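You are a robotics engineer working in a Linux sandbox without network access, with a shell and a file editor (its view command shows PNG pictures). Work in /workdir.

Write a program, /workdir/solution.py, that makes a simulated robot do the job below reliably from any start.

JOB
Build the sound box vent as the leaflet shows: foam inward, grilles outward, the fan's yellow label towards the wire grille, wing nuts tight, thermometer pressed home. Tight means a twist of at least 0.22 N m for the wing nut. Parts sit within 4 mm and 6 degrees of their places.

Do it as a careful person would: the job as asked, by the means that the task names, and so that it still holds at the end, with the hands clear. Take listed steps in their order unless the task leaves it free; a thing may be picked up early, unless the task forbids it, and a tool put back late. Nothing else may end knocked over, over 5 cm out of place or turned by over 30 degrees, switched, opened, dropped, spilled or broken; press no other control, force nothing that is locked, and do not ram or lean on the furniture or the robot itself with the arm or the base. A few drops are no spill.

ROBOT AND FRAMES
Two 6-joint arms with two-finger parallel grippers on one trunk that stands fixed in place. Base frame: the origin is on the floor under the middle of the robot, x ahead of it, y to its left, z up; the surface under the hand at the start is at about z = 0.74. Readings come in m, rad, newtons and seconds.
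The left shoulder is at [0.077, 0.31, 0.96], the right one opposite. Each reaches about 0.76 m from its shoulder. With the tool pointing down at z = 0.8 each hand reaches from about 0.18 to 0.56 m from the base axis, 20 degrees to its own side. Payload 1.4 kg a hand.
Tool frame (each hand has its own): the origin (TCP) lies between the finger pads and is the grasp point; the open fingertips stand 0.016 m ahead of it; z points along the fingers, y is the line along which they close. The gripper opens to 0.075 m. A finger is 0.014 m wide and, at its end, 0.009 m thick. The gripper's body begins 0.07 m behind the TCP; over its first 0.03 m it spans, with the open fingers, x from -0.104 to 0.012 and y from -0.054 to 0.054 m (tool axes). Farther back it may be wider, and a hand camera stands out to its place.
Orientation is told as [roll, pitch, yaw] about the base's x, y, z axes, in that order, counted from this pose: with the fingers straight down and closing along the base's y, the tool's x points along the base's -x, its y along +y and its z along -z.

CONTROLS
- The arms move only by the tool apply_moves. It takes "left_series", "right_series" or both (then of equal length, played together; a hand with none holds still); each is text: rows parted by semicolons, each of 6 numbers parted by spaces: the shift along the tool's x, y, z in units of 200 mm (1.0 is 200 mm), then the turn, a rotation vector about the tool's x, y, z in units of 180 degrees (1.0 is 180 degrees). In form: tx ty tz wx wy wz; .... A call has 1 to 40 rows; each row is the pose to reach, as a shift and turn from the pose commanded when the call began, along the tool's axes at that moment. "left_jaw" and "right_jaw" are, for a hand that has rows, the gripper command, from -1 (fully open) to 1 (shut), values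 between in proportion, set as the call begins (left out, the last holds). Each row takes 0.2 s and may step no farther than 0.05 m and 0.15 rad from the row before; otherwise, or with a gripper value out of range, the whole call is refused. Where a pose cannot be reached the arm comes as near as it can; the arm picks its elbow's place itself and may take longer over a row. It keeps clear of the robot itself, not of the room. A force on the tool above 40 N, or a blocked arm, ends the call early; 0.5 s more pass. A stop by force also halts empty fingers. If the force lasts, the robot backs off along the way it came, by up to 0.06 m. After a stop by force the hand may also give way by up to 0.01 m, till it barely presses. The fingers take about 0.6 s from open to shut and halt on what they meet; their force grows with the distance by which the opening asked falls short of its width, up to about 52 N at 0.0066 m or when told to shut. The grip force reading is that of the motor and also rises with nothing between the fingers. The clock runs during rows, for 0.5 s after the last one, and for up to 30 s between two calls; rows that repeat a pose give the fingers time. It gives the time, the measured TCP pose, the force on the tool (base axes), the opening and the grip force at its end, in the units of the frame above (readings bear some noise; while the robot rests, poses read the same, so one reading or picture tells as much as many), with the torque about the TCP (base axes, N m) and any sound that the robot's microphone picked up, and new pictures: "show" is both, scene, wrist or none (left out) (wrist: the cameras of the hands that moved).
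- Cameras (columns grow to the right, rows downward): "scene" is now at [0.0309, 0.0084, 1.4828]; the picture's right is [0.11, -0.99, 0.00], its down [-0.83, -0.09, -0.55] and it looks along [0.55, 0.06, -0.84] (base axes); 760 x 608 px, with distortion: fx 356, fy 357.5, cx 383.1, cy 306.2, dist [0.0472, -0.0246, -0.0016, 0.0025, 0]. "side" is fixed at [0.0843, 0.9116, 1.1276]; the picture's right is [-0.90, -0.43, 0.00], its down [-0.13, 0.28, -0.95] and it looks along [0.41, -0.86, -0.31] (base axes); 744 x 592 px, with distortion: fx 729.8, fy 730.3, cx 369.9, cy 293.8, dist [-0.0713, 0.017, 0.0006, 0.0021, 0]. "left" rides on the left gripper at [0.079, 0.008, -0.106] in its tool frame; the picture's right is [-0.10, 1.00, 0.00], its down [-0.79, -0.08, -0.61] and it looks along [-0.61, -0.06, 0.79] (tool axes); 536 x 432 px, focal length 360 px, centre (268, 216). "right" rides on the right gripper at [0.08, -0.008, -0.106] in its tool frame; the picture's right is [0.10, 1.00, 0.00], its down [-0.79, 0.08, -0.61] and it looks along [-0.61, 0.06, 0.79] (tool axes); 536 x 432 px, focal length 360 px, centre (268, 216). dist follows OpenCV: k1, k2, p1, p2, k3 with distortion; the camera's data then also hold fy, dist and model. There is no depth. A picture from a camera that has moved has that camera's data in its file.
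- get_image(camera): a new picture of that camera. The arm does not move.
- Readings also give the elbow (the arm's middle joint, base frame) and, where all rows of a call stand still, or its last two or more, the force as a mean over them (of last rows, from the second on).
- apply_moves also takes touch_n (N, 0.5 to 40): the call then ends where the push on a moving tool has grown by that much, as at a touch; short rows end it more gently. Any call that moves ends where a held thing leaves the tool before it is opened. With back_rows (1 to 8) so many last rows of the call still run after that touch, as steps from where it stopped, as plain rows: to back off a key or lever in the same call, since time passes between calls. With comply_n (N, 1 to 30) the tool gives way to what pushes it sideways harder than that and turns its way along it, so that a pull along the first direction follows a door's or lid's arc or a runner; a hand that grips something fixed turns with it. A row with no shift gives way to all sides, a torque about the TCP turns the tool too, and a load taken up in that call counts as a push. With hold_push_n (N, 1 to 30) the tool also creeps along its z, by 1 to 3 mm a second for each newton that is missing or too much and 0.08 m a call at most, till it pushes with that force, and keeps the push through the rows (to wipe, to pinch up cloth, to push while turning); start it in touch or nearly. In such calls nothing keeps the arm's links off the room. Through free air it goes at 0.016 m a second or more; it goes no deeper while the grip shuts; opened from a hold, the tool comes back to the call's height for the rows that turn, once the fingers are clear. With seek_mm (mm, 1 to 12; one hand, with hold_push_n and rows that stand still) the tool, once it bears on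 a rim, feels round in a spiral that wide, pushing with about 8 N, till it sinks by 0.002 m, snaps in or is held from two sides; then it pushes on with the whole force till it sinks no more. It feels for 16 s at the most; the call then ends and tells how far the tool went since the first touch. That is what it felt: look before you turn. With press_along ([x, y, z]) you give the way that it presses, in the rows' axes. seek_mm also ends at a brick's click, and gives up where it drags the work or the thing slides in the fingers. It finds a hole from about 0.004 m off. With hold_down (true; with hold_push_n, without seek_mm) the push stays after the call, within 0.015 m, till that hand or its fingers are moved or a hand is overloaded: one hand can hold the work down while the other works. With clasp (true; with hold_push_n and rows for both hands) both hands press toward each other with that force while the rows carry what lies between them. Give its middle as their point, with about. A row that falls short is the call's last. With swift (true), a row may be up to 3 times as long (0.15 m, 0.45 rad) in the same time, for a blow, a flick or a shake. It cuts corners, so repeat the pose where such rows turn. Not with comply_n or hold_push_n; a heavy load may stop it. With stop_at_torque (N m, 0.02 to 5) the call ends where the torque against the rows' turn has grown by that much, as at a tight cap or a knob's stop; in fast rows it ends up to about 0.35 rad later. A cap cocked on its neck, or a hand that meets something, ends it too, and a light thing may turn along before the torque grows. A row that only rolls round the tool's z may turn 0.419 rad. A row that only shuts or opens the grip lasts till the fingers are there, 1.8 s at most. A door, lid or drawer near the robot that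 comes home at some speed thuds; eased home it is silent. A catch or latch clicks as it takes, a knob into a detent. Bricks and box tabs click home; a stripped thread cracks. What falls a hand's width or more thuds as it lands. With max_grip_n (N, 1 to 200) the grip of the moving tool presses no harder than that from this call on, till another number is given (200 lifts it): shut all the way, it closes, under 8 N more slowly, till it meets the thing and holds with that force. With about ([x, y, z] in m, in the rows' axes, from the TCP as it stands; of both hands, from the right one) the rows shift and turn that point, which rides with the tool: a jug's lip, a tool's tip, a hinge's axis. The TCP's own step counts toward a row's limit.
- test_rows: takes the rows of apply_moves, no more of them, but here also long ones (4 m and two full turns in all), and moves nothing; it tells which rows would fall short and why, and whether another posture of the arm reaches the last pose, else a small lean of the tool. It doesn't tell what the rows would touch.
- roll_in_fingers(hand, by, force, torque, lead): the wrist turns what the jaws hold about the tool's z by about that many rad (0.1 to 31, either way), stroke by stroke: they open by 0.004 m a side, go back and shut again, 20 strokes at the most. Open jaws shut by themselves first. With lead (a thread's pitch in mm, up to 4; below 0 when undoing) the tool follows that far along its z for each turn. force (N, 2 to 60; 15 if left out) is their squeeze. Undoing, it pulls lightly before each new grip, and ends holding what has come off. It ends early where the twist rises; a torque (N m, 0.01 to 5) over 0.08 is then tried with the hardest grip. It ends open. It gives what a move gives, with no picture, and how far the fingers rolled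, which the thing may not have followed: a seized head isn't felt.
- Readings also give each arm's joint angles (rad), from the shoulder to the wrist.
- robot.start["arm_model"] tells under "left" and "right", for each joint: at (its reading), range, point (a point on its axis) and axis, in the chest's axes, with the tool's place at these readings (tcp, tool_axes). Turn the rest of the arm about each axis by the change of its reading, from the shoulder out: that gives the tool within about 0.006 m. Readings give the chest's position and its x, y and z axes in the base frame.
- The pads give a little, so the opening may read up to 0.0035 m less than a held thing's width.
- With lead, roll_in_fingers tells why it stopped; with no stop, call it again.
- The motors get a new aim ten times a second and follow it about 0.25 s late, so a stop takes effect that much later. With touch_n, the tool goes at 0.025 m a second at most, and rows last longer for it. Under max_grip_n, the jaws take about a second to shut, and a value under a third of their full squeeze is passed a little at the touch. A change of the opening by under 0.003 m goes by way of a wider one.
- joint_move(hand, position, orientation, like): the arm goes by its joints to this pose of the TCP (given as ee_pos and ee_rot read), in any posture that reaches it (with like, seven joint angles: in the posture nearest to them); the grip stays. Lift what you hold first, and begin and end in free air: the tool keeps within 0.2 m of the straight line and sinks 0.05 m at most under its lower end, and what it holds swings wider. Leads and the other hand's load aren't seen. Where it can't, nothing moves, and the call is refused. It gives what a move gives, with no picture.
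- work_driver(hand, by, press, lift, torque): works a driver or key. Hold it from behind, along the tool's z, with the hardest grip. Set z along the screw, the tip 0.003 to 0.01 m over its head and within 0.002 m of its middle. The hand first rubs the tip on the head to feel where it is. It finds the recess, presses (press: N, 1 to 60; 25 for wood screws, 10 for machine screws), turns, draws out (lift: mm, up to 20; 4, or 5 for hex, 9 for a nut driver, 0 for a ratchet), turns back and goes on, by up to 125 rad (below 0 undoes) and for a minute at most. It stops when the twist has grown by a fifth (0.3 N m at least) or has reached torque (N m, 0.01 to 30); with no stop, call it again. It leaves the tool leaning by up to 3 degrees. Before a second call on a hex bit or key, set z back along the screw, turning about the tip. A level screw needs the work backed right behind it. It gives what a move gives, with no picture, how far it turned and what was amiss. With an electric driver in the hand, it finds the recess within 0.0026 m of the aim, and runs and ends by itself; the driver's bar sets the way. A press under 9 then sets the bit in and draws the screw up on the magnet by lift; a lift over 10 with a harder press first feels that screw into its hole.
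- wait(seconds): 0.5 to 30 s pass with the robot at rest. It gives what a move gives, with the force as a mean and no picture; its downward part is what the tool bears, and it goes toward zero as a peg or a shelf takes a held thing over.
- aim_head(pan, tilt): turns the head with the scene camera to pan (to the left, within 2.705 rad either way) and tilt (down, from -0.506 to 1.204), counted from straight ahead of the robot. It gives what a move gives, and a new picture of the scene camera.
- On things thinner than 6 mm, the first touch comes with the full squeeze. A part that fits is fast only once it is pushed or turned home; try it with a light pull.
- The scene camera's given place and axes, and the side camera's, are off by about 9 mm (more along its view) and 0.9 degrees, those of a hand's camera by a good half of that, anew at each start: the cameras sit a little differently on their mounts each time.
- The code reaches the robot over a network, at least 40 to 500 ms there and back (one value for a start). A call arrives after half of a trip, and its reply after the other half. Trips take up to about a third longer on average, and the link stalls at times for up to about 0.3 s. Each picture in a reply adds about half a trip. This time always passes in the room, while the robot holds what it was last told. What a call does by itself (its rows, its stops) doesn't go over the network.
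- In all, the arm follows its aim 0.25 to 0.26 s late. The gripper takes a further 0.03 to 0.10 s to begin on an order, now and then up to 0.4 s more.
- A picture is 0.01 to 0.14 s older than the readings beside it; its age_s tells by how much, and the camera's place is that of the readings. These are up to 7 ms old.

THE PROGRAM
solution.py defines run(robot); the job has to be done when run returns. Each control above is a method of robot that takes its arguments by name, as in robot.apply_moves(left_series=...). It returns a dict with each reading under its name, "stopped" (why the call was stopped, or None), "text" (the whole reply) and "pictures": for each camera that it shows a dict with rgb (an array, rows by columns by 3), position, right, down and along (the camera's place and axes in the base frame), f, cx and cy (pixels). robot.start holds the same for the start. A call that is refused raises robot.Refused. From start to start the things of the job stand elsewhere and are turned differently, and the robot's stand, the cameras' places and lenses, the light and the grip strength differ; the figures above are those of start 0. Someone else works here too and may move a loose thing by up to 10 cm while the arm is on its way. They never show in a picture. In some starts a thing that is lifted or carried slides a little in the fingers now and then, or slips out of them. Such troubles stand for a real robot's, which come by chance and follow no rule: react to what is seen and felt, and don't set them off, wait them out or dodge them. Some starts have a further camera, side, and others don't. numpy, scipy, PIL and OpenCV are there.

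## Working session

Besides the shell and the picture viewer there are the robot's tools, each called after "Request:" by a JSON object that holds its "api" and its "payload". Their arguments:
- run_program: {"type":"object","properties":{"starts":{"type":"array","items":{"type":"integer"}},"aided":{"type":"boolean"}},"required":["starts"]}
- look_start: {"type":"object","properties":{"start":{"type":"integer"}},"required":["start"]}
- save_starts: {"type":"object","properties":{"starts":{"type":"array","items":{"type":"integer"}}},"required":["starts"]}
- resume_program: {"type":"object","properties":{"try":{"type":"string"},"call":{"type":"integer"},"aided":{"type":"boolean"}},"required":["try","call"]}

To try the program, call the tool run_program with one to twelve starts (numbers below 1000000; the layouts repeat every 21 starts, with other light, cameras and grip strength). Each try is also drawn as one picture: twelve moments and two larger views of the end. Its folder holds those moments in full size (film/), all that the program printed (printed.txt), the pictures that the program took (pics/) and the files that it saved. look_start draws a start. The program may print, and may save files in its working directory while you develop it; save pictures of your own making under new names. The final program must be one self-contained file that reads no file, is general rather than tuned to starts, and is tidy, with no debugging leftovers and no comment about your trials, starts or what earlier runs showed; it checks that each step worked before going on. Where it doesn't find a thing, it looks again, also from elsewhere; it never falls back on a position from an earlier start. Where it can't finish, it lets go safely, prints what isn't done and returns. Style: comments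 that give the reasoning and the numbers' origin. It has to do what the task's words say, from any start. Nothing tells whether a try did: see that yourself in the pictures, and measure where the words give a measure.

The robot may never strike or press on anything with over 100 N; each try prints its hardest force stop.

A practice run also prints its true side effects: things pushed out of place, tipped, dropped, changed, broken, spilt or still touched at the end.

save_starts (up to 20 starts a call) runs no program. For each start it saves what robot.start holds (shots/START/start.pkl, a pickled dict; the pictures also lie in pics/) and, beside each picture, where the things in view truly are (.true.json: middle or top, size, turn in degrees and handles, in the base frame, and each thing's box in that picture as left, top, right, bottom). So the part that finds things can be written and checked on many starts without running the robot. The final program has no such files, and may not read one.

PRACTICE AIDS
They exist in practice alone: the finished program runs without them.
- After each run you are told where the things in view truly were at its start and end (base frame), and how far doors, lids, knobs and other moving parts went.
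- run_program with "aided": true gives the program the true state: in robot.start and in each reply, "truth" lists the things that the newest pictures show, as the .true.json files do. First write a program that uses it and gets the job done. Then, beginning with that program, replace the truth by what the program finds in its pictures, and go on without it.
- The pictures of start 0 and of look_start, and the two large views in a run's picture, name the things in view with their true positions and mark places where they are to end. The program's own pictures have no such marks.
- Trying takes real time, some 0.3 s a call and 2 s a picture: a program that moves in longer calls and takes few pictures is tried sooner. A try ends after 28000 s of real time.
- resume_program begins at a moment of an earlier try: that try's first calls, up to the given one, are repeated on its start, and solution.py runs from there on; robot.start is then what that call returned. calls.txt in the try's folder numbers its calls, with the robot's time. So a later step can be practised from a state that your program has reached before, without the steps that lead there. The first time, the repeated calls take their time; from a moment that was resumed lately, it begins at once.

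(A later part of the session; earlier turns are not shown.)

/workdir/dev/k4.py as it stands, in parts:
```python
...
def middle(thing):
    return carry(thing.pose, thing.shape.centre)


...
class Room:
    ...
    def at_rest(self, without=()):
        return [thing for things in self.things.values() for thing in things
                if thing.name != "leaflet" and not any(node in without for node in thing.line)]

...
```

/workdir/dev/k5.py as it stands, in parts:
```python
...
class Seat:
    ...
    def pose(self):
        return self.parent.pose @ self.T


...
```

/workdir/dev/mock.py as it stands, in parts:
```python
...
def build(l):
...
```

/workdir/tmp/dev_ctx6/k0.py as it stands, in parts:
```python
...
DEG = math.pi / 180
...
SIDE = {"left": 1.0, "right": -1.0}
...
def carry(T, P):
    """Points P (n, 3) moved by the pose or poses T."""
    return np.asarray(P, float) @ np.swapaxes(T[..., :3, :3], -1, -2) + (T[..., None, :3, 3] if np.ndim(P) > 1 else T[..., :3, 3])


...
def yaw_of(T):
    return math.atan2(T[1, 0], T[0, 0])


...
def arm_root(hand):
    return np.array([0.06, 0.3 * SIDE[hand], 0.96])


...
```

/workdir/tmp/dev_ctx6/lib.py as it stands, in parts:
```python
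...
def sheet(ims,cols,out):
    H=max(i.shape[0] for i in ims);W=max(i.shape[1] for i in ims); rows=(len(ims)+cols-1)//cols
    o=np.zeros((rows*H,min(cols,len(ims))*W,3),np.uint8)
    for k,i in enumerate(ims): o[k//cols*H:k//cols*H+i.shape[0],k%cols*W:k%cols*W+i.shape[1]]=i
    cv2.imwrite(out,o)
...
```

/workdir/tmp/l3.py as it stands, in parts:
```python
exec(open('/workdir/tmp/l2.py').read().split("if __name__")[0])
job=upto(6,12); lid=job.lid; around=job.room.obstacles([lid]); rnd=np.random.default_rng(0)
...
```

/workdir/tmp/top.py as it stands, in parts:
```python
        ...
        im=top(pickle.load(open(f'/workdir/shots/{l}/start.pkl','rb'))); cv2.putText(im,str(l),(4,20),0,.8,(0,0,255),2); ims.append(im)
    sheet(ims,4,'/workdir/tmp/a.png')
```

```bash
cd /workdir; sed -n 291,520p dev/k6.py
```

```text
        if seat.depth:
            if not sits(thing, seat.pose, spread(4, 3.5 + 20 * (thing.name == "thermometer"), 6, 6)):
                raise Trouble(f"the {thing.name} does not sit right")
            thing.put(seat.parent, seat.T, SEATED)
        thing.sure = True

    def hand_over(self, giver, taker, grip, air):
        thing = giver.held
        self.travel(giver, air @ inv(thing.pose) @ giver.pose)
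        self.sight_held(giver)
        taker.jaw = opening_for(grip.width)
        self.drive(taker, taker.solve(thing.pose @ grip.pose @ up(-0.06))[0])
        for back in (0.03, 0.015):
            picture = self.glance(taker)
            share = fit(self.world, picture, giver.fingers + [thing], 0.3, tries=150)
            say("   met", share)
            snap(self, picture, thing)  # DEV
            if share < 0.3:
                raise Trouble("the hands do not find each other")
            taker.home_in(thing.pose @ grip.pose @ up(-back), 0.002, tries=2)
        taker.home_in(thing.pose @ grip.pose, 0.0012, tries=3)
        self.close(taker, thing, grip)
        giver.held = None
        giver.set_jaw(opening_for(giver.width))
        giver.glide(giver.pose @ up(-0.05))

    def overview(self):
        for arm in self.arms.values():
            self.park(arm)
        return self.rig.picture("scene")

    def examine(self, thing, point, seats, attempt):
        """Look for a thing near a point from close by. A fair match has to show again in a second view."""
        earlier = thing.pose if thing.parent else None
        for look in range(3):
            arm = self.arms["left" if point[1] > 0 else "right"]
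            # A standing panel is seen aslant, so that its face shows.
            face = thing.pose[:3, 1] * (thing.name in SEATS and abs(thing.pose[2, 1]) < 0.3)
            along = face * np.sign(face @ (point - arm_root(arm.name))) - Z
            self.view(arm, point, min(0.19 + thing.shape.radius, 0.32) + 0.05 * (attempt > 0 and not look), along, 0.15 * bool(attempt + look))
            picture, saved = self.glance(arm, thing), self.world.save()
            merit = self.room.find(picture, thing, point, seats, askew=attempt > 0)
            snap(self, picture, thing)  # DEV
            if merit < 0.4:
                self.world.restore(saved)
                return False
            point = middle(thing)
            plain = picture.inside(picture.project(point), 30) and self.room.read_marks(picture, thing)
            if plain and (merit > 1.5 or earlier is not None and sits(thing, earlier, spread(8, 6, 15, 15))):
                tell(self, thing)  # DEV
                return True
            earlier = thing.pose
        return False

    def locate(self, thing, seats=()):
        """Find a thing anew: where it was last; else where the head thinks it sees it; else all over the table."""
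        last, tried = middle(thing), []
        spots = self.room.on_table(patch(last, 1.2, 0.2), 0.0)
        spots = sorted((spot for spot in spots if spot[0] < 0.8 and abs(spot[1]) < 0.7), key=lambda spot: np.linalg.norm(spot - last[:2]))
        points = [last, None, last, None, None] + [np.append(spot, TABLE_Z + 0.03) for spot in spots[1:]]
        for attempt, point in enumerate(points):
            if point is None:
                if self.room.find(self.overview(), thing, None, seats, tried) < 0.3:
                    continue
                point = middle(thing)
            with contextlib.suppress(Trouble):
                if self.examine(thing, point, seats, attempt):
                    thing.sure = True
                    return
            tried.append(point)
            thing.put(None, NOWHERE, np.zeros(6))
        thing.put(None, pose(last), np.zeros(6))
        raise Trouble(f"the {thing.name} cannot be found")

    def review(self):
        """See with the head whether someone has moved a board."""
        picture = self.overview()
        for board in (self.room.things[kind][0] for kind in BOARDS):
            if not board.parent:
                saved, before = self.world.save(), board.pose
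                merit = self.room.find(picture, board, middle(board))
                if merit < 0.8 or np.linalg.norm(middle(board) - carry(before, board.shape.centre)) < 0.015:
                    self.world.restore(saved)

    def recover(self):
        """After trouble: open a hand that has lost its load, and lift both hands clear. Returns the hand that still holds."""
        for arm in self.arms.values():
            if arm.held and arm.width < arm.held_width - 0.004:
                x, y = middle(arm.held)[:2]
                arm.held.put(None, flat_pose(x, y, self.room.ground(np.array([[x, y]]), arm.held)[0], yaw_of(arm.held.pose)), np.zeros(6))
                arm.held = None
            if not arm.held and arm.jaw == 0:
                arm.set_jaw(opening_for(max(arm.width, 0.02)))
            if arm.pose[2, 3] < 0.93:
                arm.lift(0.04, learn=False)
        return next((arm for arm in self.arms.values() if arm.held), None)

    def give_up(self):
        """Put down whatever is held, on a free spot if there is a way, and draw both hands back."""
        with contextlib.suppress(Trouble):
            arm = self.recover()
            leg = arm and Planner(self.room, arm.held, arm).leg(self.rests(arm.held))
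            if leg:
                self.put(arm, leg[2])
        for arm in self.arms.values():
            with contextlib.suppress(Trouble):
                if arm.held:
                    # Straight down until the hand stays behind, so that the thing does not fall.
                    for T in up(-np.arange(0.01, 0.3, 0.01)) @ arm.pose:
                        arm.glide(T, touching=True)
                        if arm.pose[2, 3] > T[2, 3] + 0.006:
                            break
                    self.let_go(arm, None, np.zeros(6))
            with contextlib.suppress(Trouble):
                self.park(arm)

    def bring(self, thing, goals, finish=None):
        """Bring a thing to one of the goals, whatever regrips, searches and new tries that takes."""
        holder, self.troubles = None, 0
        for _ in range(2 * TRIES):
            try:
                if not holder and not thing.sure:
                    self.locate(thing, goals)
                    for seat in goals:
                        if thing.parent is seat.parent and np.allclose(thing.T, seat.T):
                            return seat
                planner = Planner(self.room, thing, holder, variety=min(self.troubles, 3))
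                leg = planner.leg(goals, dearest=7) or planner.leg(goals, self.rests(thing))
                if leg:
                    arm, grip, seat = leg
                    if not holder:
                        self.pick(arm, thing, grip)
                    if seat in goals:
                        (finish or self.put)(arm, seat)
                        return seat
                    self.put(arm, seat)
                    holder = None
                    continue
                meeting = planner.meeting(goals)
                if not meeting:
                    self.troubles += 2
                    raise Trouble("no way to bring the " + thing.name)
                giver, grip, taker, other_grip, air = meeting
                if not holder:
                    self.pick(giver, thing, grip)
                self.hand_over(giver, taker, other_grip, air)
                holder = taker
            except Trouble as trouble:
                say("  TROUBLE", trouble, self.rig.robot.n)
                self.troubles += 1
                if self.troubles >= TRIES:
                    raise
                with contextlib.suppress(Trouble):
                    self.recover()
                    if self.troubles % 2 == 0 or "place" in str(trouble):
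                        self.review()
                holder, thing.sure = next((arm for arm in self.arms.values() if arm.held), None), False
        raise Trouble(f"the {thing.name} could not be put in its place")

    def rests(self, thing):
        """Places where a thing can be put down to be gripped anew: slots, where a panel stands safest, and level free spots."""
        room, kind, around = self.room, thing.name, self.room.obstacles([thing])
        if kind == "lid":
            return []
        # The walls' slots run close by the baffles, so a panel comes down outside of them.
        seats = [Seat(board, T, TAB * MM - T[2, 3], 0.007 * np.sign(T[1, 3] * T[1, 1]) * (board.name == "floor" and abs(T[1, 3]) > 0.05))
                 for board, T in (room.slots(kind) if kind in SEATS else [])]
        spares = clearance(boxes([(np.array([up(0.018) @ seat.pose for seat in seats]).reshape(-1, 4, 4), thing.shape)]), around)
        seats = [seat for seat, spare in zip(seats, spares) if spare > 0.004]
        spots = room.on_table(patch(np.array([0.42, 0]), 0.7, 0.025), 0.06)
        far = np.min([np.linalg.norm(spots - arm_root(hand)[:2], axis=1) for hand in SIDE], 0)
        spots, far = spots[far < 0.54], far[far < 0.54]
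        levels = room.ground(spots, thing)
        on_floor = np.abs(levels - room.things["floor"][0].pose[2, 3]) < 0.005
        on_floor &= np.abs(spots - room.things["floor"][0].pose[:2, 3]).max(1) < 0.17
        ways = attitudes(kind, 0)
        ways = ways[:1] + [way for way in ways[1:] if kind in SEATS and abs(way[2, 0]) > 0.9 and thing.pose[2, 2] < 0.5]
        for way in ways:
            poses = sweep([way], spots, np.arange(0, 360, 360 if kind == "buffer" else 20) * DEG).reshape(len(spots), -1, 4, 4)
            poses[..., 2, 3] += levels[:, None]
            # All that it stands on must be level for 25 mm around, and nothing may stand within 25 mm of it.
            corners = carry(way, thing.shape.corners)
            reach = np.linalg.norm(corners[corners[:, 2] < 0.005, :2], axis=1).max() + 0.025
            level = np.all([np.abs(room.ground(spots + reach * heading(a)[:2], thing) - levels) < 0.002 for a in range(0, 360, 45)], 0)
            free = clearance(boxes([(up(0.025) @ poses.reshape(-1, 4, 4), thing.shape)]), around).reshape(len(spots), -1) > 0.024
            free &= (level & ~on_floor)[:, None]
            # Spots 8 cm apart are enough to choose from: the roomy ones, at an easy reach.
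            rank = 1 + free.mean(1) + 10 * clearance(boxes([(up(0.07) @ poses[:, 0], thing.shape)]), around, 0.07) - 4 * np.abs(far - 0.36)
            rank *= free.any(1)
            while rank.max() > 0:
                k = rank.argmax()
                seats += [Seat(room.table, inv(room.table.pose) @ T, cost=1.5) for T in poses[k, free[k]]]
                rank[np.linalg.norm(spots - spots[k], axis=1) < 0.08] = 0
        return seats

    def drag(self, thing, x, ys, force=200):
        """Slide a board towards the robot, to the nearest free place from x on, and square it to the base."""
        start, around = thing.pose, self.room.obstacles([thing])
        around = around[0][1:], around[1][1:]
        spare = min(0.008, clearance(boxes([(start[None], thing.shape)]), around)[0] - 0.001)
        goals = []
        for x, y in itertools.product(np.arange(min(x, start[0, 3]), start[0, 3] + 0.001, 0.01), ys):
            T = flat_pose(x, y, start[2, 3], math.copysign(math.pi / 2, yaw_of(start)))
            way = start @ nudge(np.linspace(0, 1, 12)[:, None] * gap(start, T))
            if clearance(boxes([(way, thing.shape)]), around).min() > spare:
                goals.append(Seat(self.room.table, inv(self.room.table.pose) @ T, cost=40 * x + 10 * abs(y - ys[0])))
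        say("  plan drag", start[:2, 3] * 1e3, spare, len(goals), [goal.pose[:2, 3] * 1e3 for goal in goals[:2]])
        leg = goals and Planner(self.room, thing, dragging=True).leg(goals)
        if not leg:
            raise Trouble(f"the {thing.name} cannot be drawn nearer")
        arm, grip, goal = leg
        self.take(arm, thing, grip, force)
        for _ in range(2):
            arm.glide(goal.pose @ inv(thing.pose) @ arm.pose, learn=False)
        self.let_go(arm, None, np.zeros(6))
        thing.put(None, flat_pose(*thing.pose[:2, 3], start[2, 3], yaw_of(thing.pose)), spread(3, 0.3, 0.05, 2))
        self.view(arm, thing.pose[:3, 3], 0.3)
        self.sight(arm, thing)
        thing.sure = True
        tell(self, thing)  # DEV
```

```bash
cd /workdir; cat dev/k7.py dev/xlog.py dev/mock.py
```

```text
PITCH = 0.001
# The job asks for 0.22 N m; the reading holds up to 0.1 N m of the wrist's own friction, and some noise.
TIGHT = 0.4
# A nut slides 7.5 mm on to its stud before the thread takes, and meets its buffer a little over 12 half turns later.
NUT_START, FREE_HALF_TURNS = STUD_TOP - 7.5, 11


class Winder:
    """A hand that turns one nut clockwise by its hub, in half turns, since the wings repeat so and the wrist has little more."""

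    def __init__(self, arm, nut):
        ways = grips("nut").pose
        self.arm, self.nut, self.angle = arm, nut, 0.0
        self.grip = Grip(ways[np.abs(ways - inv(nut.pose) @ arm.pose).sum((1, 2)).argmin()], 0.014, 0)

    def begin(self, floor, T):
        """Start from where the hand has the nut, which is at T. The way is reckoned in the readings' frame, so that their errors drop out."""
        arm = self.arm
        self.axis, self.half_turns, self.first = inv(arm.pose) @ pose(self.nut.pose[:3, 3]), 0, self.angle
        self.start = fk(arm.name, arm.q) @ self.axis @ flat_pose(0, 0, 0, self.angle)
        self.nut.put(floor, T, SEATED)
        arm.held = None

    def turn_to(self, angle, step, push=0.001, **options):
        """Turn the hand in rows of that step, aiming a little deeper than the thread leads. Returns the torque at rest, or None if stopped."""
        arm, angles = self.arm, np.linspace(self.angle, angle, 1 + max(1, math.ceil(abs(angle - self.angle) / step - 1e-6)))[1:]
        tools = self.start @ flat_pose(0, 0, -(self.half_turns + 0.5) * PITCH / 2 - push, -angles) @ inv(self.axis)
        reply = arm.follow(list(ik(arm.name, tools)[0]), learn=False, swift=step > 0.15, **options)
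        reached = (1 - yaw_of(inv(self.start) @ fk(arm.name, arm.q) @ self.axis)) % (2 * math.pi) - 1
        say("   twist", self.half_turns, angle / DEG, reached / DEG, reply["t"], gap(tools[-1], fk(arm.name, arm.q))[:3] * 1e3, arm.force, np.array(reply[arm.name + "_wrist_torque"]) * 100, arm.width * 1e3)
        self.angle = reached if reply["stopped"] else angle
        return None if reply["stopped"] else reply[arm.name + "_wrist_torque"][2]

    def advance(self, by, step, **options):
        """Turn the nut on; after each half turn the open fingers go back round the wings first."""
        if self.angle > math.pi - 0.01:
            self.arm.set_jaw(0.056)
            self.turn_to(0, 0.32, 0)
            self.arm.set_jaw(0)
            self.half_turns += 1
            if not 0.008 < self.arm.width < 0.02:
                raise Trouble("the fingers have lost the nut")
        return self.turn_to(min(self.angle + by, math.pi), step, **options)


class Job(Hands):
    def survey(self):
        for name, arm in self.arms.items():
            raised = up(max(0, 0.97 - arm.pose[2, 3])) @ arm.pose
            arm.follow([ik(name, raised)[0], ik(name, park_pose(name))[0]], jaw=OPENING)
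        self.rig.call("aim_head", pan=0.0, tilt=0.95)
        self.room.survey(self.rig.picture("scene"))
        self.floor, self.lid, self.seated, self.winders = self.room.things["floor"][0], self.room.things["lid"][0], {}, []

    def calibrate(self):
        for name in ("right", "left"):
            arm = self.arms[name]
            for point, far in ((self.floor.pose[:3, 3], 0.34), (self.room.things["tray" if name == "right" else "rack"][0].pose[:3, 3], 0.3)):
                self.view(arm, point, far)
                self.glance(arm)

    def draw_near(self):
        x, y = self.floor.pose[:2, 3]
        if x + 0.16 * abs(self.floor.pose[0, 0]) > 0.39:
            self.drag(self.floor, 0.36, [y, y - 0.01, y + 0.01])

    def seats(self, kind, k, both=False):
        x, y, yaw = SEATS[kind][k]
        return [Seat(self.floor, place(x, y, yaw + a), TAB * MM, -0.0065 * (kind == "wall")) for a in ((0, 180) if both else (0,))]

    def panel(self, thing, seats):
        self.bring(thing, seats)
        self.seated[thing] = seats

    def inner(self, kind, k):
        self.panel(self.room.things[kind][k], self.seats(kind, k, kind in ("baffle", "filter")))

    def inspect(self):
        """A panel that was nudged may stay leaning in its slot, by 12 degrees. Look at each, and seat such a one anew."""
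        waiting = list(self.seated)
        for look in range(6):
            if not waiting:
                return
            point = np.mean([middle(thing) for thing in waiting[:None if look < 2 else 1]], 0)
            arm = self.arms["left" if (point[1] > 0) == (look % 2 == 0) else "right"]
            self.view(arm, point, 0.3, variety=0.1 * look)
            picture = self.glance(arm)
            for thing in list(waiting):
                saved, seat, shares = self.world.save(), thing.pose, []
                for sigma in (SEATED, spread(1, 2, 7, 2)):
                    self.world.restore(saved)
                    thing.loosen(sigma)
                    shares.append(fit(self.world, picture, [thing], tries=100))
                say("   inspect", thing.name, shares, gap(seat, thing.pose)[:3] * 1e3, gap(seat, thing.pose)[3:] / DEG)
                if shares[1] > max(shares[0] + 0.15, 0.45) and not sits(thing, seat, spread(3.5, 3, 4.5, 5)):
                    self.bring(thing, self.seated[thing])
                    break
                self.world.restore(saved)
                if shares[0] > 0.4:
                    waiting.remove(thing)

    def wall(self, k):
        self.inspect()
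        near = min(self.seats("wall", 0) + self.seats("wall", 1), key=lambda seat: seat.pose[0, 3] * (1 - 2 * k))
        self.panel(self.room.things["wall"][k], [near])

    def close_lid(self):
        self.inspect()
        self.locate(self.lid)
        seat = Seat(self.floor, place(0, 0, 0, TALL), (STUD_TOP - TALL) * MM)
        for _ in range(3):
            if Planner(self.room, self.lid).leg([seat]):
                break
            y = self.lid.pose[1, 3]
            self.drag(self.lid, 0.5, [y + math.copysign(d, y) for d in (0.04, 0.02, 0, -0.02)], 6)
        self.bring(self.lid, [seat])

    def studs(self, kind, height, twist=0.0):
        """Seats on each stud that waits for such a part, with the part's foot that high above the floor."""
        def bears(part, at):
            return any(thing.parent is self.floor and np.allclose(thing.T[:2, 3] / MM, at, atol=20) for thing in self.room.things[part])

        return [Seat(self.floor, place(*at, yaw, height), (STUD_TOP - height) * MM, twist=twist)
                for at in STUDS if not bears(kind, at) and (kind == "buffer" or bears("buffer", at))
                for yaw in range(0, 360, 20 if twist else 360)]

    def buffer(self, k):
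        self.bring(self.room.things["buffer"][k], self.studs("buffer", TALL + LID))

    def nut(self, k):
        """The studs stand outside the walls, so one tight nut alone would lever the lid up: all four go on loosely first."""
        self.bring(self.room.things["nut"][k], self.studs("nut", NUT_START, -math.pi), self.run_down)

    def run_down(self, arm, seat):
        self.lower(arm, seat)
        winder = Winder(arm, arm.held)
        winder.begin(self.floor, seat.T)
        for _ in range(FREE_HALF_TURNS):
            if winder.advance(math.pi, 0.27, stop_at_torque=0.3) is None:
                break
        self.leave(winder)
        self.winders.append(winder)

    def leave(self, winder):
        """Let go of a nut and see that it is on its stud."""
        arm, nut, turned = winder.arm, winder.nut, winder.half_turns * math.pi + winder.angle - winder.first
        winder.angle *= winder.angle < math.pi - 0.01
        T = nut.T @ flat_pose(0, 0, -turned / (2 * math.pi) * PITCH, winder.first - winder.angle)
        nut.put(self.floor, T, spread(0.5, 1.5, 1, 10))
        self.floor.loosen(spread(2, 0, 0, 1), True)
        arm.relax()
        arm.set_jaw(0.056)
        arm.lift(0.035)
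        self.sight(arm, nut)
        say("   lies", nut.T[:3, 3] * 1e3, yaw_of(inv(T) @ nut.T) / DEG, "lid", self.lid.T[:3, 3] * 1e3)
        tell(self, nut)  # DEV
        tell(self, self.lid)  # DEV
        nut.put(self.floor, pose(T[:3, 3], turn(2, yaw_of(nut.T))), SEATED)

    def tighten(self, k):
        winder = self.winders[k]
        T = winder.nut.T
        self.take(winder.arm, winder.nut, winder.grip)
        winder.begin(self.floor, T)
        # A stop comes 0.3 s late and the wrist gives 0.18 N m a degree, so the hand turns slowly; since the
        # torque reads true only at rest, it goes on in small steps from the first sign of resistance.
        fine = 0
        while winder.half_turns < 14:
            torque = winder.advance(2 * DEG, 0.07) if fine else winder.advance(45 * DEG, 0.03, stop_at_torque=0.2)
            if fine and torque is not None and torque > TIGHT:
                break
            fine = 8 if torque is None or torque > 0.2 else max(fine - 1, 0)
        else:
            raise Trouble("the nut does not get tight")
        say("   tight", winder.half_turns, winder.angle / DEG, torque)
        self.leave(winder)

    def thermometer(self):
        """Stand its stem in the lid's hole, as deep as the grip allows, and push it home with the fingertips."""
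        thing, home = self.room.things["thermometer"][0], place(*PROBE_HOLE, 0, LID)
        self.bring(thing, [Seat(self.lid, place(*PROBE_HOLE, yaw, LID + out), (30 - out) * MM, cost=out / 10)
                           for out in (8, 18) for yaw in range(0, 360, 30)])
        thing.loosen(spread(0, 5, 0, 0))
        tips = self.lid.pose @ home @ up(0.0098) @ np.array([tip_pinch(heading(a), tilt) for a in range(0, 360, 20) for tilt in (0, 12, 24)])
        for push in (0.015, 0.028, 0.04):
            options = [(strain(np.minimum(*arm.solve(up(np.array([[-push], [0.04]])) @ tips)[1])) - 3 * tips[:, 2, 2] * -1, arm) for arm in self.arms.values()]
            cost, arm = min(options, key=lambda option: option[0].min())
            grip = inv(self.lid.pose) @ tips[cost.argmin()]
            arm.jaw = 0.002
            self.travel(arm, up(0.04) @ self.lid.pose @ grip)
            self.glance(arm, thing)
            arm.home_in(up(0.025) @ self.lid.pose @ grip, 0.002, tries=2)
            arm.glide(up(-push) @ self.lid.pose @ grip, step=0.005, learn=False)
            say("   pushed", gap(self.lid.pose @ grip, arm.pose)[:3] * 1e3, arm.force)
            arm.relax()
            arm.lift(0.04)
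            thing.put(self.lid, home, spread(0.5, 4, 1, 0))
            self.view(arm, middle(thing), 0.2, [1, 0, -0.7])
            self.sight(arm, thing)
            say("   lies", thing.T[:3, 3] * 1e3)
            if thing.T[2, 3] - home[2, 3] < 0.0025:
                return
        raise Trouble("the thermometer does not go home")

    def steps(self):
        P = functools.partial
        return [self.survey, self.calibrate, self.draw_near] + [P(self.inner, "baffle", k) for k in (2, 1, 0)] + [
            P(self.inner, "fan", 0), P(self.inner, "filter", 0), P(self.inner, "louvre", 0), P(self.inner, "grille", 0),
            P(self.wall, 0), P(self.wall, 1), self.close_lid] + [
            P(self.buffer, k) for k in range(4)] + [P(self.nut, k) for k in range(4)] + [
            P(self.tighten, k) for k in (3, 2, 1, 0)] + [self.thermometer]


# ---- development only ----
import pickle, time, traceback, io, zlib, types, os
np.set_printoptions(suppress=True, linewidth=250, precision=2)
def _f(x):
    if isinstance(x, (float, np.floating)): return '%.4g' % x if abs(x) < .1 else '%.2f' % x
    if isinstance(x, np.ndarray): return '[' + ' '.join('%.1f' % v for v in x.ravel()) + ']'
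    if isinstance(x, (tuple, list)): return '(' + ' '.join(map(_f, x)) + ')'
    return str(x)
def say(*a):
    with open('out.txt', 'a') as f: print(*map(_f, a), file=f)
class Logged:
    def __init__(s, robot, n=0):
        s.r = robot; s.start = robot.start; s.Refused = robot.Refused; s.n = n; s.cap = 1e9; s.truth = {}; s.log = []; s.note(robot.start)
    def note(s, o):
        s.t = o.get('t', getattr(s, '__dict__').get('t', 0))
        if 'truth' in o and o.get('pictures'): s.truth = o['truth']
    def __getattr__(s, name):
        def f(**k):
            if s.t > s.cap: raise RuntimeError('step takes too long')
            s.n += 1; o = getattr(s.r, name)(**k); s.note(o)
            s.log.append((s.n, name, k, {a: b for a, b in o.items() if a != 'pictures'}))
            if o.get('pictures'): s.pic = o['pictures']
            for key in o:
                if 'reach' in key or 'sound' in key or 'heard' in key or key == 'stopped' and o[key]: say('   !!', s.n, key, str(o[key])[:150])
            return o
        return f
_known = lambda: {**{'shape ' + k: v for k, v in SHAPES.items()}, **{k: v for k, v in globals().items() if isinstance(v, type) and v.__module__ == Rig.__module__}}
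def dumps(job):
    ids = {id(v): k for k, v in _known().items()}; ids[id(job.rig.robot)] = 'robot'
    class P(pickle.Pickler):
        def persistent_id(s, o): return ids.get(id(o))
    b = io.BytesIO(); P(b).dump(job); return zlib.compress(b.getvalue(), 1)
def loads(b, robot=None):
    known = _known(); known['robot'] = robot or 'robot'
    class U(pickle.Unpickler):
        def persistent_load(s, k): return known[k]
    return U(io.BytesIO(zlib.decompress(b))).load()
def snap(job, picture, thing=None):
    R = job.rig.robot; cam = [k for k, a in job.arms.items() if a.camera is picture.camera] or ['scene']
    open('snap_%03d.pkl' % R.n, 'wb').write(pickle.dumps((cam[0], {k: cv2.imencode('.png', v)[1] if k == 'rgb' else v for k, v in R.pic[cam[0]].items()}, dumps(job))))
    say('      @%d' % R.n) if thing is None else None
NAMES = dict(floor='vent floor', lid='vent lid', baffle='foam baffle', fan='cooling fan', filter='blue dust filter', louvre='louvre panel', grille='wire grille panel', wall='side wall', buffer='rubber buffer', nut='wing nut', thermometer='thermometer')
def tell(job, thing):
    tr = [t for t in job.rig.robot.truth if NAMES[thing.name] in t['name']]
    if tr:
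        c = carry(thing.pose, thing.shape.centre); t = min(tr, key=lambda t: np.linalg.norm(t['centre'] - c))
        say('   truth', thing.name, np.array(t['centre']) * 1e3, t['yaw'], t['tilt'], 'belief off', (c - t['centre']) * 1e3)
STEP_CAP = 420
def run(robot):
    first = fails = 0
    if RESUME:
        R = Logged(robot, RESUME[1]); first, b = pickle.load(open('/workdir/runs/%s/state_%03d.pkl' % RESUME, 'rb')); job = loads(b, R); job.world.__dict__.setdefault('casts', {})
        for a in job.arms.values(): a.update(robot.start) if 'left_ee_pos' in robot.start else 0; a.hand.loosen(PLAY); a.resync()
        job.floor.loosen(spread(3, 0, 0, 1))
        job.__dict__.setdefault('winders', [])
        if not hasattr(job, 'seated'): job.seated = {t: [Seat(job.floor, t.T, TAB * MM)] for t in job.room.at_rest() if t.parent is job.floor and t.name in SEATS}
    else:
        R = Logged(robot); job = Job(R)
    try:
        for k, step in list(enumerate(job.steps()))[first:LAST]:
            open('state_%03d.pkl' % R.n, 'wb').write(pickle.dumps((k, dumps(job))))
            say('== step', k, getattr(step, 'args', ''), 'call', R.n, 'cpu', time.process_time(), 't', R.t)
            R.cap = R.t + STEP_CAP
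            try: step()
            except Exception as e:
                say('FAILED', k, traceback.format_exc()[-700:]); fails += 1
                if fails >= 3 or k in (0, 1, 2, 10, 11, 12): break
                R.cap = R.t + 100; job.give_up()
        open('state_%03d.pkl' % R.n, 'wb').write(pickle.dumps((LAST, dumps(job)))); say('== end call', R.n, 't', R.t)
    except Exception:
        say(traceback.format_exc())
    finally:
        pickle.dump(R.log, open('log.pkl', 'wb'))
# kinematic dry run of the whole job on true layouts: python mock.py verbose layouts...
exec(open('/workdir/dev/lib.py').read()); exec(open('/workdir/dev/truth.py').read())
V=int(sys.argv[1]); _s=say; L=[]
def say(*a):
    if V>1 or 'TROUBLE' in a[0] or V and ('plan' in a[0] or 'meeting' in a[0]): _s(*a)
import types
def tell(*a): pass
class R:
    n=0
    def __init__(s,l): s.start=pickle.load(open(f'/workdir/shots/{l}/start.pkl','rb'))
def setq(arm,q,w=None):
    arm.q=np.array(q); arm.command=arm.q.copy()
    if w is not None: arm.width=w
    for node,T in zip(arm.links+[arm.hand],arm_links(arm.name,arm.q)): node.read=T
    for node,side in zip(arm.fingers,(1,-1)): node.read=pose([0,side*arm.width/2,0])
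def follow(arm,path,learn=True,jaw=None,**o):
    R.n+=1; R.rows+=len(path)+4
    if jaw: arm.jaw=jaw
    setq(arm,path[-1],jaw if jaw else None); return {'stopped':0,'t':0,arm.name+'_wrist_torque':[0,0,1]}
Arm.follow=follow; Arm.relax=lambda a:0
def set_jaw(a,w,**o): a.jaw=w; setq(a,a.q,w or a.want); R.n+=1; R.rows+=6
Arm.set_jaw=set_jaw
_close=Hands.close
def close(s,arm,thing,grip,force=200): arm.want=grip.width; _close(s,arm,thing,grip,force); L.append(thing.name[:3]+arm.name[0].upper())
Hands.close=close
Hands.review=Job.inspect=lambda s:0; Hands.glance=lambda s,*a: types.SimpleNamespace(share=1); Hands.confirm=lambda s,*a: True; Hands.overview=lambda s: None
_find=Room.find; Room.find=lambda s,*a: 3; fit=lambda *a,**k: 1; hunt=lambda *a,**k: 1; World.note=()
def locate(s,thing,seats=()):
    thing.sure=True
    arm=s.arms["left" if middle(thing)[1] > 0 else "right"]; s.view(arm,middle(thing),min(0.19 + thing.shape.radius, 0.32))
Hands.locate=locate
SEED=int(os.environ.get('SEED',0)); ONLY=eval(os.environ.get('ONLY','None'))
TH={0:(.385,-.407,3),1:(.432,-.422,0),2:(.507,-.584,0),3:(.555,-.283,1),4:(.556,-.447,0),5:(.66,-.27,0),6:(.69,-.17,0),7:(.5,-.58,0),8:(.745,-.259,0),10:(.675,-.222,0),13:(.342,-.305,1),16:(.72,-.2,0),19:(.73,-.25,0)}
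def build(l):
    job=Job(R(l)); job.seated={}; job.winders=[]; room=job.room; D=layout(l)
    pic=Picture(job.rig.robot.start['pictures']['scene'],job.rig.head); job.rig.head.read=camera_pose(job.rig.robot.start['pictures']['scene']); room.find_table(pic)
    for a in job.arms.values(): setq(a,ik(a.name,park_pose(a.name))[0]); a.camera.T=np.eye(4)
    def P(t,z): return flat_pose(*t['centre'][:2],z,t['yaw']*DEG)
    rack=room.add('rack',None,P(D['blue dust filter'][0],.758)); b=np.array([t['centre'] for t in D['rubber buffer']]); c=b.mean(0); d=b[b[:,1].argmax()]-b[b[:,1].argmin()]
    tray=room.add('tray',None,flat_pose(*c[:2],.778,math.atan2(d[1],d[0])-math.pi/2)@pose([.075,0,0]))
    for board,C in((rack,RACKED),(tray,ON_TRAY)):
        for n,pl in C.items():
            for at in pl: room.add(n,board,place(*at))
    job.floor=room.add('floor',None,P(D['vent floor'][0],.758)); job.lid=room.add('lid',None,P(D['vent lid'][0],.74))
    room.add('leaflet',None,flat_pose(job.lid.pose[0,3]+.115,job.lid.pose[1,3]+.07,.74,0)@pose(R=turn(1,LEAFLET_LEAN)))
    for n,k in(('fan','cooling fan'),('baffle','foam baffle')):
        for t in D[k]:
            T=P(t,0)@pose(R=turn(0,t['tilt']*DEG))@pose(R=turn(2,math.pi*(n=='fan'))); T[:3,3]=t['centre']-T[:3,:3]@SHAPES[n].centre; room.add(n,None,T)
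    rnd=np.random.default_rng(l+SEED); at=TH.get(l) or (*(tray.pose@pose([[.17,.06,0],[0,-.17,0],[.21,0,0]][l%3]))[:2,3],0)
    T=flat_pose(0,0,0,rnd.uniform(0,7))@attitudes('thermometer')[at[2]]; T[:2,3]+=at[:2]-carry(T,SHAPES['thermometer'].centre)[:2]
    room.add('thermometer',None,T)
    return job
_meet=Planner.meeting
def meeting(s,goals):
    r=_meet(s,goals)
    if not r:
        for seat in [None]+goals[:2]:
            print('   why',s.thing.name,(seat.pose if seat else s.thing.pose)[:3,3],[[(int(np.isfinite(s.costs(a,seat,e)).sum())) for e in(0,1)] for a in s.arms])
        pickle.dump((s,goals),open('/workdir/tmp/why.pkl','wb')) if 0 else 0
        raise Stop("no way for the "+s.thing.name)
    return r
class Stop(Exception): pass
Planner.meeting=meeting
_bring=Hands.bring
def tele(s,thing,goals,finish=None): thing.put(goals[0].parent,goals[0].T,SEATED); thing.sure=True
def upto(l,n):
    job=build(l); Hands.bring=tele
    for k,step in list(enumerate(job.steps()))[2:n]:
        if k==12: tele(job,job.lid,[Seat(job.floor,place(0,0,0,TALL))])
        elif k==2:
            try: step()
            except Trouble as e: print('drag',e)
        else: step()
    Hands.bring=_bring; return job
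if __name__=='__main__' and len(sys.argv)>2:
  for l in map(int,sys.argv[2:]):
    R.n=R.rows=0; job=upto(l,ONLY[0] if ONLY else 0); L.clear(); t=time.time(); bad=[]
    for k,step in list(enumerate(job.steps()))[ONLY[0] if ONLY else 1:ONLY[1] if ONLY else None]:
        saved=job.world.save()
        try: step()
        except (Trouble,Stop) as e:
            bad.append((k,str(e)))
            for a in job.arms.values(): a.held=None; setq(a,ik(a.name,park_pose(a.name))[0])
            if 2<k<21:
                job.world.restore(saved); Hands.bring=tele
                tele(job,job.lid,[Seat(job.floor,place(0,0,0,TALL))]) if k==12 else step()
                Hands.bring=_bring
    print(l,' '.join(L),bad,'calls',R.n,'rows',R.rows,'cpu %.0f'%(time.time()-t),flush=True)
```

```bash
cd /workdir; ls runs | tail -8; for r in runs/023*; do echo $r; grep "== " $r/out.txt | cut -c1-90; done; cat tmp/l2.py; cat dev/lib.py | head -40
```

```text
020_start55
021_start85
021_start87
022_start87
022_start98
023_start108
023_start119
024_start108
runs/023_start108
== step 0  call 0 cpu 0.86 t 0
== step 1  call 4 cpu 41.80 t 7.50
== step 2  call 13 cpu 47.78 t 67.60
== step 3 (baffle 2) call 27 cpu 50.48 t 90.10
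== step 4 (baffle 1) call 48 cpu 59.50 t 137.80
== step 5 (baffle 0) call 70 cpu 68.79 t 181.00
== step 6 (fan 0) call 97 cpu 78.82 t 234.10
== step 7 (filter 0) call 124 cpu 87.68 t 289.90
== step 8 (louvre 0) call 147 cpu 92.83 t 336.10
== step 9 (grille 0) call 205 cpu 102.95 t 438.80
== step 10 (0) call 228 cpu 107.87 t 480.80
== step 11 (1) call 262 cpu 120.03 t 559.10
== step 12  call 317 cpu 140.02 t 678.90
== step 13 (0) call 368 cpu 159.20 t 810.30
== step 14 (1) call 390 cpu 164.62 t 847.60
== step 15 (2) call 423 cpu 170.06 t 893.20
== step 16 (3) call 476 cpu 180.76 t 980.90
== step 17 (0) call 543 cpu 194.05 t 1089.10
== step 18 (1) call 721 cpu 202.56 t 1339.40
== step 19 (2) call 1026 cpu 297.84 t 1789.80
== end call 1325 t 2210.80
runs/023_start119
== step 0  call 0 cpu 0.82 t 0
== step 1  call 4 cpu 42.76 t 5.40
== step 2  call 13 cpu 49.07 t 66.80
== step 3 (baffle 2) call 13 cpu 49.13 t 66.80
== step 4 (baffle 1) call 35 cpu 58.34 t 115.40
== step 5 (baffle 0) call 165 cpu 87.55 t 378.80
== step 6 (fan 0) call 199 cpu 97.09 t 453.60
== step 7 (filter 0) call 225 cpu 105.95 t 510.90
== step 8 (louvre 0) call 248 cpu 110.74 t 557.00
== step 9 (grille 0) call 307 cpu 121.71 t 670.40
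== step 10 (0) call 446 cpu 154.68 t 967.20
== step 11 (1) call 480 cpu 164.57 t 1030.90
== step 12  call 558 cpu 201.68 t 1234.30
== step 13 (0) call 616 cpu 226.20 t 1404.40
== step 14 (1) call 650 cpu 232.64 t 1460.30
== step 15 (2) call 671 cpu 235.95 t 1495.50
== step 16 (3) call 693 cpu 239.30 t 1541.20
== step 17 (0) call 722 cpu 242.13 t 1603.90
== step 18 (1) call 847 cpu 249.18 t 1809.80
== step 19 (2) call 1133 cpu 328.06 t 2250.90
== end call 1234 t 2450.20
import sys; sys.argv=['m','1']
exec(open('/workdir/dev/mock.py').read()); R.n=R.rows=0
def blockers(P,arm,g,place):
    T=place@P.ways.pose[g]; q,room=arm.solve(T[None]); mv=arm.boxes(q,opening_for(P.ways.width[g]))
    names=['u1','u2','fore','wrist','hand','motor','cam','bracket']+['finger']*16; out=[]
    for th in [None]+P.room.at_rest():
        ob=boxes([(up(TABLE_Z),GROUND) if th is None else (th.pose,th.shape)])
        c=[clearance((mv[0][:,k:k+1],mv[1][k:k+1]),ob)[0] for k in range(len(names))]
        if min(c)<.002 and not(th is P.thing and np.argmin(c)>7 and min(c)>0): out.append('%s-%s %.0f'%(names[np.argmin(c)],th.name if th else 'table',min(c)*1e3))
    return '%.2f '%room[0]+', '.join(out)
if __name__=='__main__':
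  job=upto(0,12); lid=job.lid; lid.put(None,flat_pose(.56,-.023,.74,math.pi/2),np.zeros(6))
  P=Planner(job.room,lid); seat=Seat(job.floor, place(0, 0, 0, TALL), (STUD_TOP - TALL) * MM)
  for arm in P.arms:
    c0,c1,c2=P.costs(arm,None,False),P.costs(arm,None,True),P.costs(arm,seat,True)
    print(arm.name,c2)
    for g in np.flatnonzero(np.isfinite(c0)): print(arm.name,P.ways.pose[g,:3,2],c0[g],c1[g],c2[g],blockers(P,arm,g,lid.pose))
# loads the pieces into one namespace, plus drawing helpers
import os,pickle,json,glob,sys
for _k in sorted(glob.glob('/workdir/dev/k[0-9].py')): exec(compile(open(_k).read(),_k,'exec'))
np.set_printoptions(suppress=True,linewidth=170,precision=3)
def cam_pose(p): 
    R=np.stack([p['right'],p['down'],p['along']],1); u,_,v=np.linalg.svd(R); return pose(p['position'],u@v)
def read_pose(o,h): return pose(o[h+'_ee_pos'],Rotation.from_euler('xyz',o[h+'_ee_rot']).as_matrix()@DOWN)
def draw(world,pic,things,sc=2,rot=None,col=(0,255,255),im=None):
    if im is None: im=cv2.resize(np.clip(pic.rgb,0,255).astype(np.uint8)[...,::-1],None,fx=sc,fy=sc,interpolation=cv2.INTER_CUBIC)
    s=world.outline(pic,things,3)
    for p in s['pixel']:
        x,y=((p+.5)*sc-.5).round().astype(int); im[y,x]=col
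        if sc>=2: im[y,min(x+1,im.shape[1]-1)]=col
    return im
def sheet(ims,cols,out):
    H=max(i.shape[0] for i in ims);W=max(i.shape[1] for i in ims); rows=(len(ims)+cols-1)//cols
    o=np.zeros((rows*H,min(cols,len(ims))*W,3),np.uint8)
    for k,i in enumerate(ims): o[k//cols*H:k//cols*H+i.shape[0],k%cols*W:k%cols*W+i.shape[1]]=i
    cv2.imwrite(out,o)
def flip(im): return im[::-1,::-1].copy()
def bundle(views,builders,par,free,rounds=3,prior=3.,first_tries=100,verbose=True):
    """views: list of (world,pic,things); builders: {node name: f(par)->list of solids}"""
    free=list(free); par=dict(par); p0=np.array([par[k] for k in free],float)
    covs=[v[0].cov.copy() for v in views]; T0=[[n.T.copy() for n in v[0].nodes] for v in views]
    for it in range(rounds):
        shapes={k:Shape(*f(par)) for k,f in builders.items()}
        dC={}
        for k,f in builders.items():
            base=np.vstack([c for _,c in f(par)]); dC[k]=np.stack([(np.vstack([c for _,c in f({**par,p:par[p]+.01})])-base)*100*MM for p in free],-1)
        H=np.eye(len(free))/prior**2; g=-(np.array([par[k] for k in free])-p0)/prior**2; qs=[];rs=[]
        for (w,pic,things),cov,Ts in zip(views,covs,T0):
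            for n in w.nodes:
                if n.name in shapes: n.shape=shapes[n.name]
            w.cov=cov.copy() if it==0 else cov*1.0
            q=fit(w,pic,things,tries=first_tries if it==0 else 1,spacing=5); qs.append(q)
            if q<=0: continue
            s=dict(w.last); s['pixel']=pic.project(s['X'])
            push=np.stack([((pic.project(s["X"]+1e-5*e)-s["pixel"])*s["across"]).sum(1) for e in np.eye(3)],1)*1e5
            Jp=np.zeros((len(push),len(free)))
            for num in np.unique(s['owner']):
```

```bash
cd /workdir; export OMP_NUM_THREADS=1 OPENBLAS_NUM_THREADS=1; cat > tmp/m1.py <<'E'
__name__='x'
exec(open('/workdir/tmp/l2.py').read())
import matplotlib
E
cat > tmp/m1.py <<'E'
__name__='x'
exec(open('/workdir/tmp/l2.py').read())
def plan_view(job,title):
    im=np.full((700,520,3),255,np.uint8)
    def px(p): return np.stack([(p[:,0]-.0)*560,350-p[:,1]*480*1.1667],1).astype(np.int32)
    for th in sorted(job.room.at_rest()+job.room.things['leaflet'],key=lambda t:carry(t.pose,t.shape.corners)[:,2].max()):
        for F,h in zip(th.pose@th.shape.frames,th.shape.halves):
            c=carry(F,np.array(list(itertools.product((-1,1),repeat=3)))*h)
            cv2.polylines(im,[cv2.convexHull(px(c))],True,(0,0,255) if th.name in('baffle','fan','thermometer') else (90,90,90),1)
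    for h in SIDE:
        c=px(arm_root(h)[None])[0]
        for r in(.55,.7): cv2.circle(im,tuple(map(int,c)),int(r*560),(255,200,200),1)
    cv2.putText(im,title,(5,20),0,.6,(0,0,0),1); return im
if len(os.environ.get('LS','')):
    ims=[]
    for l in eval(os.environ['LS']):
        job=build(l); ims.append(plan_view(job,str(l)))
        for t in job.room.things['baffle']+job.room.things['fan']+[job.lid,job.floor]: print(l,t.name,middle(t)*1e3,yaw_of(t.pose)/DEG,t.pose[2,2])
    sheet(ims,3,'/workdir/tmp/a.png')
E
LS="[0,6,7,8,9,12]" python tmp/m1.py
```

```text
0 baffle [350. 269. 797.] 1.0 1.0
0 baffle [703. 308. 788.] 3.0 1.0
0 baffle [416. 515. 788.] -68.0 1.0
0 fan [ 611. -365.  818.] -147.0 1.0
0 lid [605.    -3.   754.75] 92.0 1.0
0 floor [369.   -12.   806.75] -93.0 1.0
6 baffle [457. 323. 797.] -1.0 1.0
6 baffle [433. 516. 788.] -34.00000000000001 1.0
6 baffle [621. 557. 788.] 16.0 1.0
6 fan [ 570. -203.  818.] -67.0 1.0
6 lid [707.    44.   754.75] -94.0 1.0
6 floor [461.    33.   806.75] -90.0 1.0
7 baffle [656. 424. 788.] 8.0 1.0
7 baffle [435. 438. 788.] 168.0 1.0
7 baffle [790. 237. 788.] 150.0 1.0
7 fan [ 568. -386.  818.] -169.00000000000003 1.0
7 lid [698.   -47.   754.75] -86.0 1.0
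7 floor [495.   -28.   806.75] -90.0 1.0
8 baffle [373. 241. 788.] 115.0 1.0
8 baffle [568. 224. 797.] 1.0 1.0
8 baffle [783. 193. 788.] -102.0 1.0
8 fan [ 535. -297.  818.] 89.0 1.0
8 lid [699.   -58.   754.75] -96.0 1.0
8 floor [484.   -36.   806.75] -90.0 1.0
9 baffle [344. 268. 797.] -1.0 1.0
9 baffle [675. 266. 750.] 89.0 6.123233995736766e-17
9 baffle [554. 266. 797.] -1.0 1.0
9 fan [ 470. -463.  818.] 63.999999999999986 1.0
9 lid [590.   -50.   754.75] -90.0 1.0
9 floor [377.   -87.   806.75] -81.0 1.0
12 baffle [467. 292. 797.] 2.0 1.0
12 baffle [572. 295. 797.] 2.0 1.0
12 baffle [504. 492. 788.] -69.0 1.0
12 fan [ 431. -265.  752.] -89.00000000000001 6.123233995736766e-17
12 lid [691.    -3.   754.75] -87.0 1.0
12 floor [456.   -28.   806.75] -90.0 1.0
```

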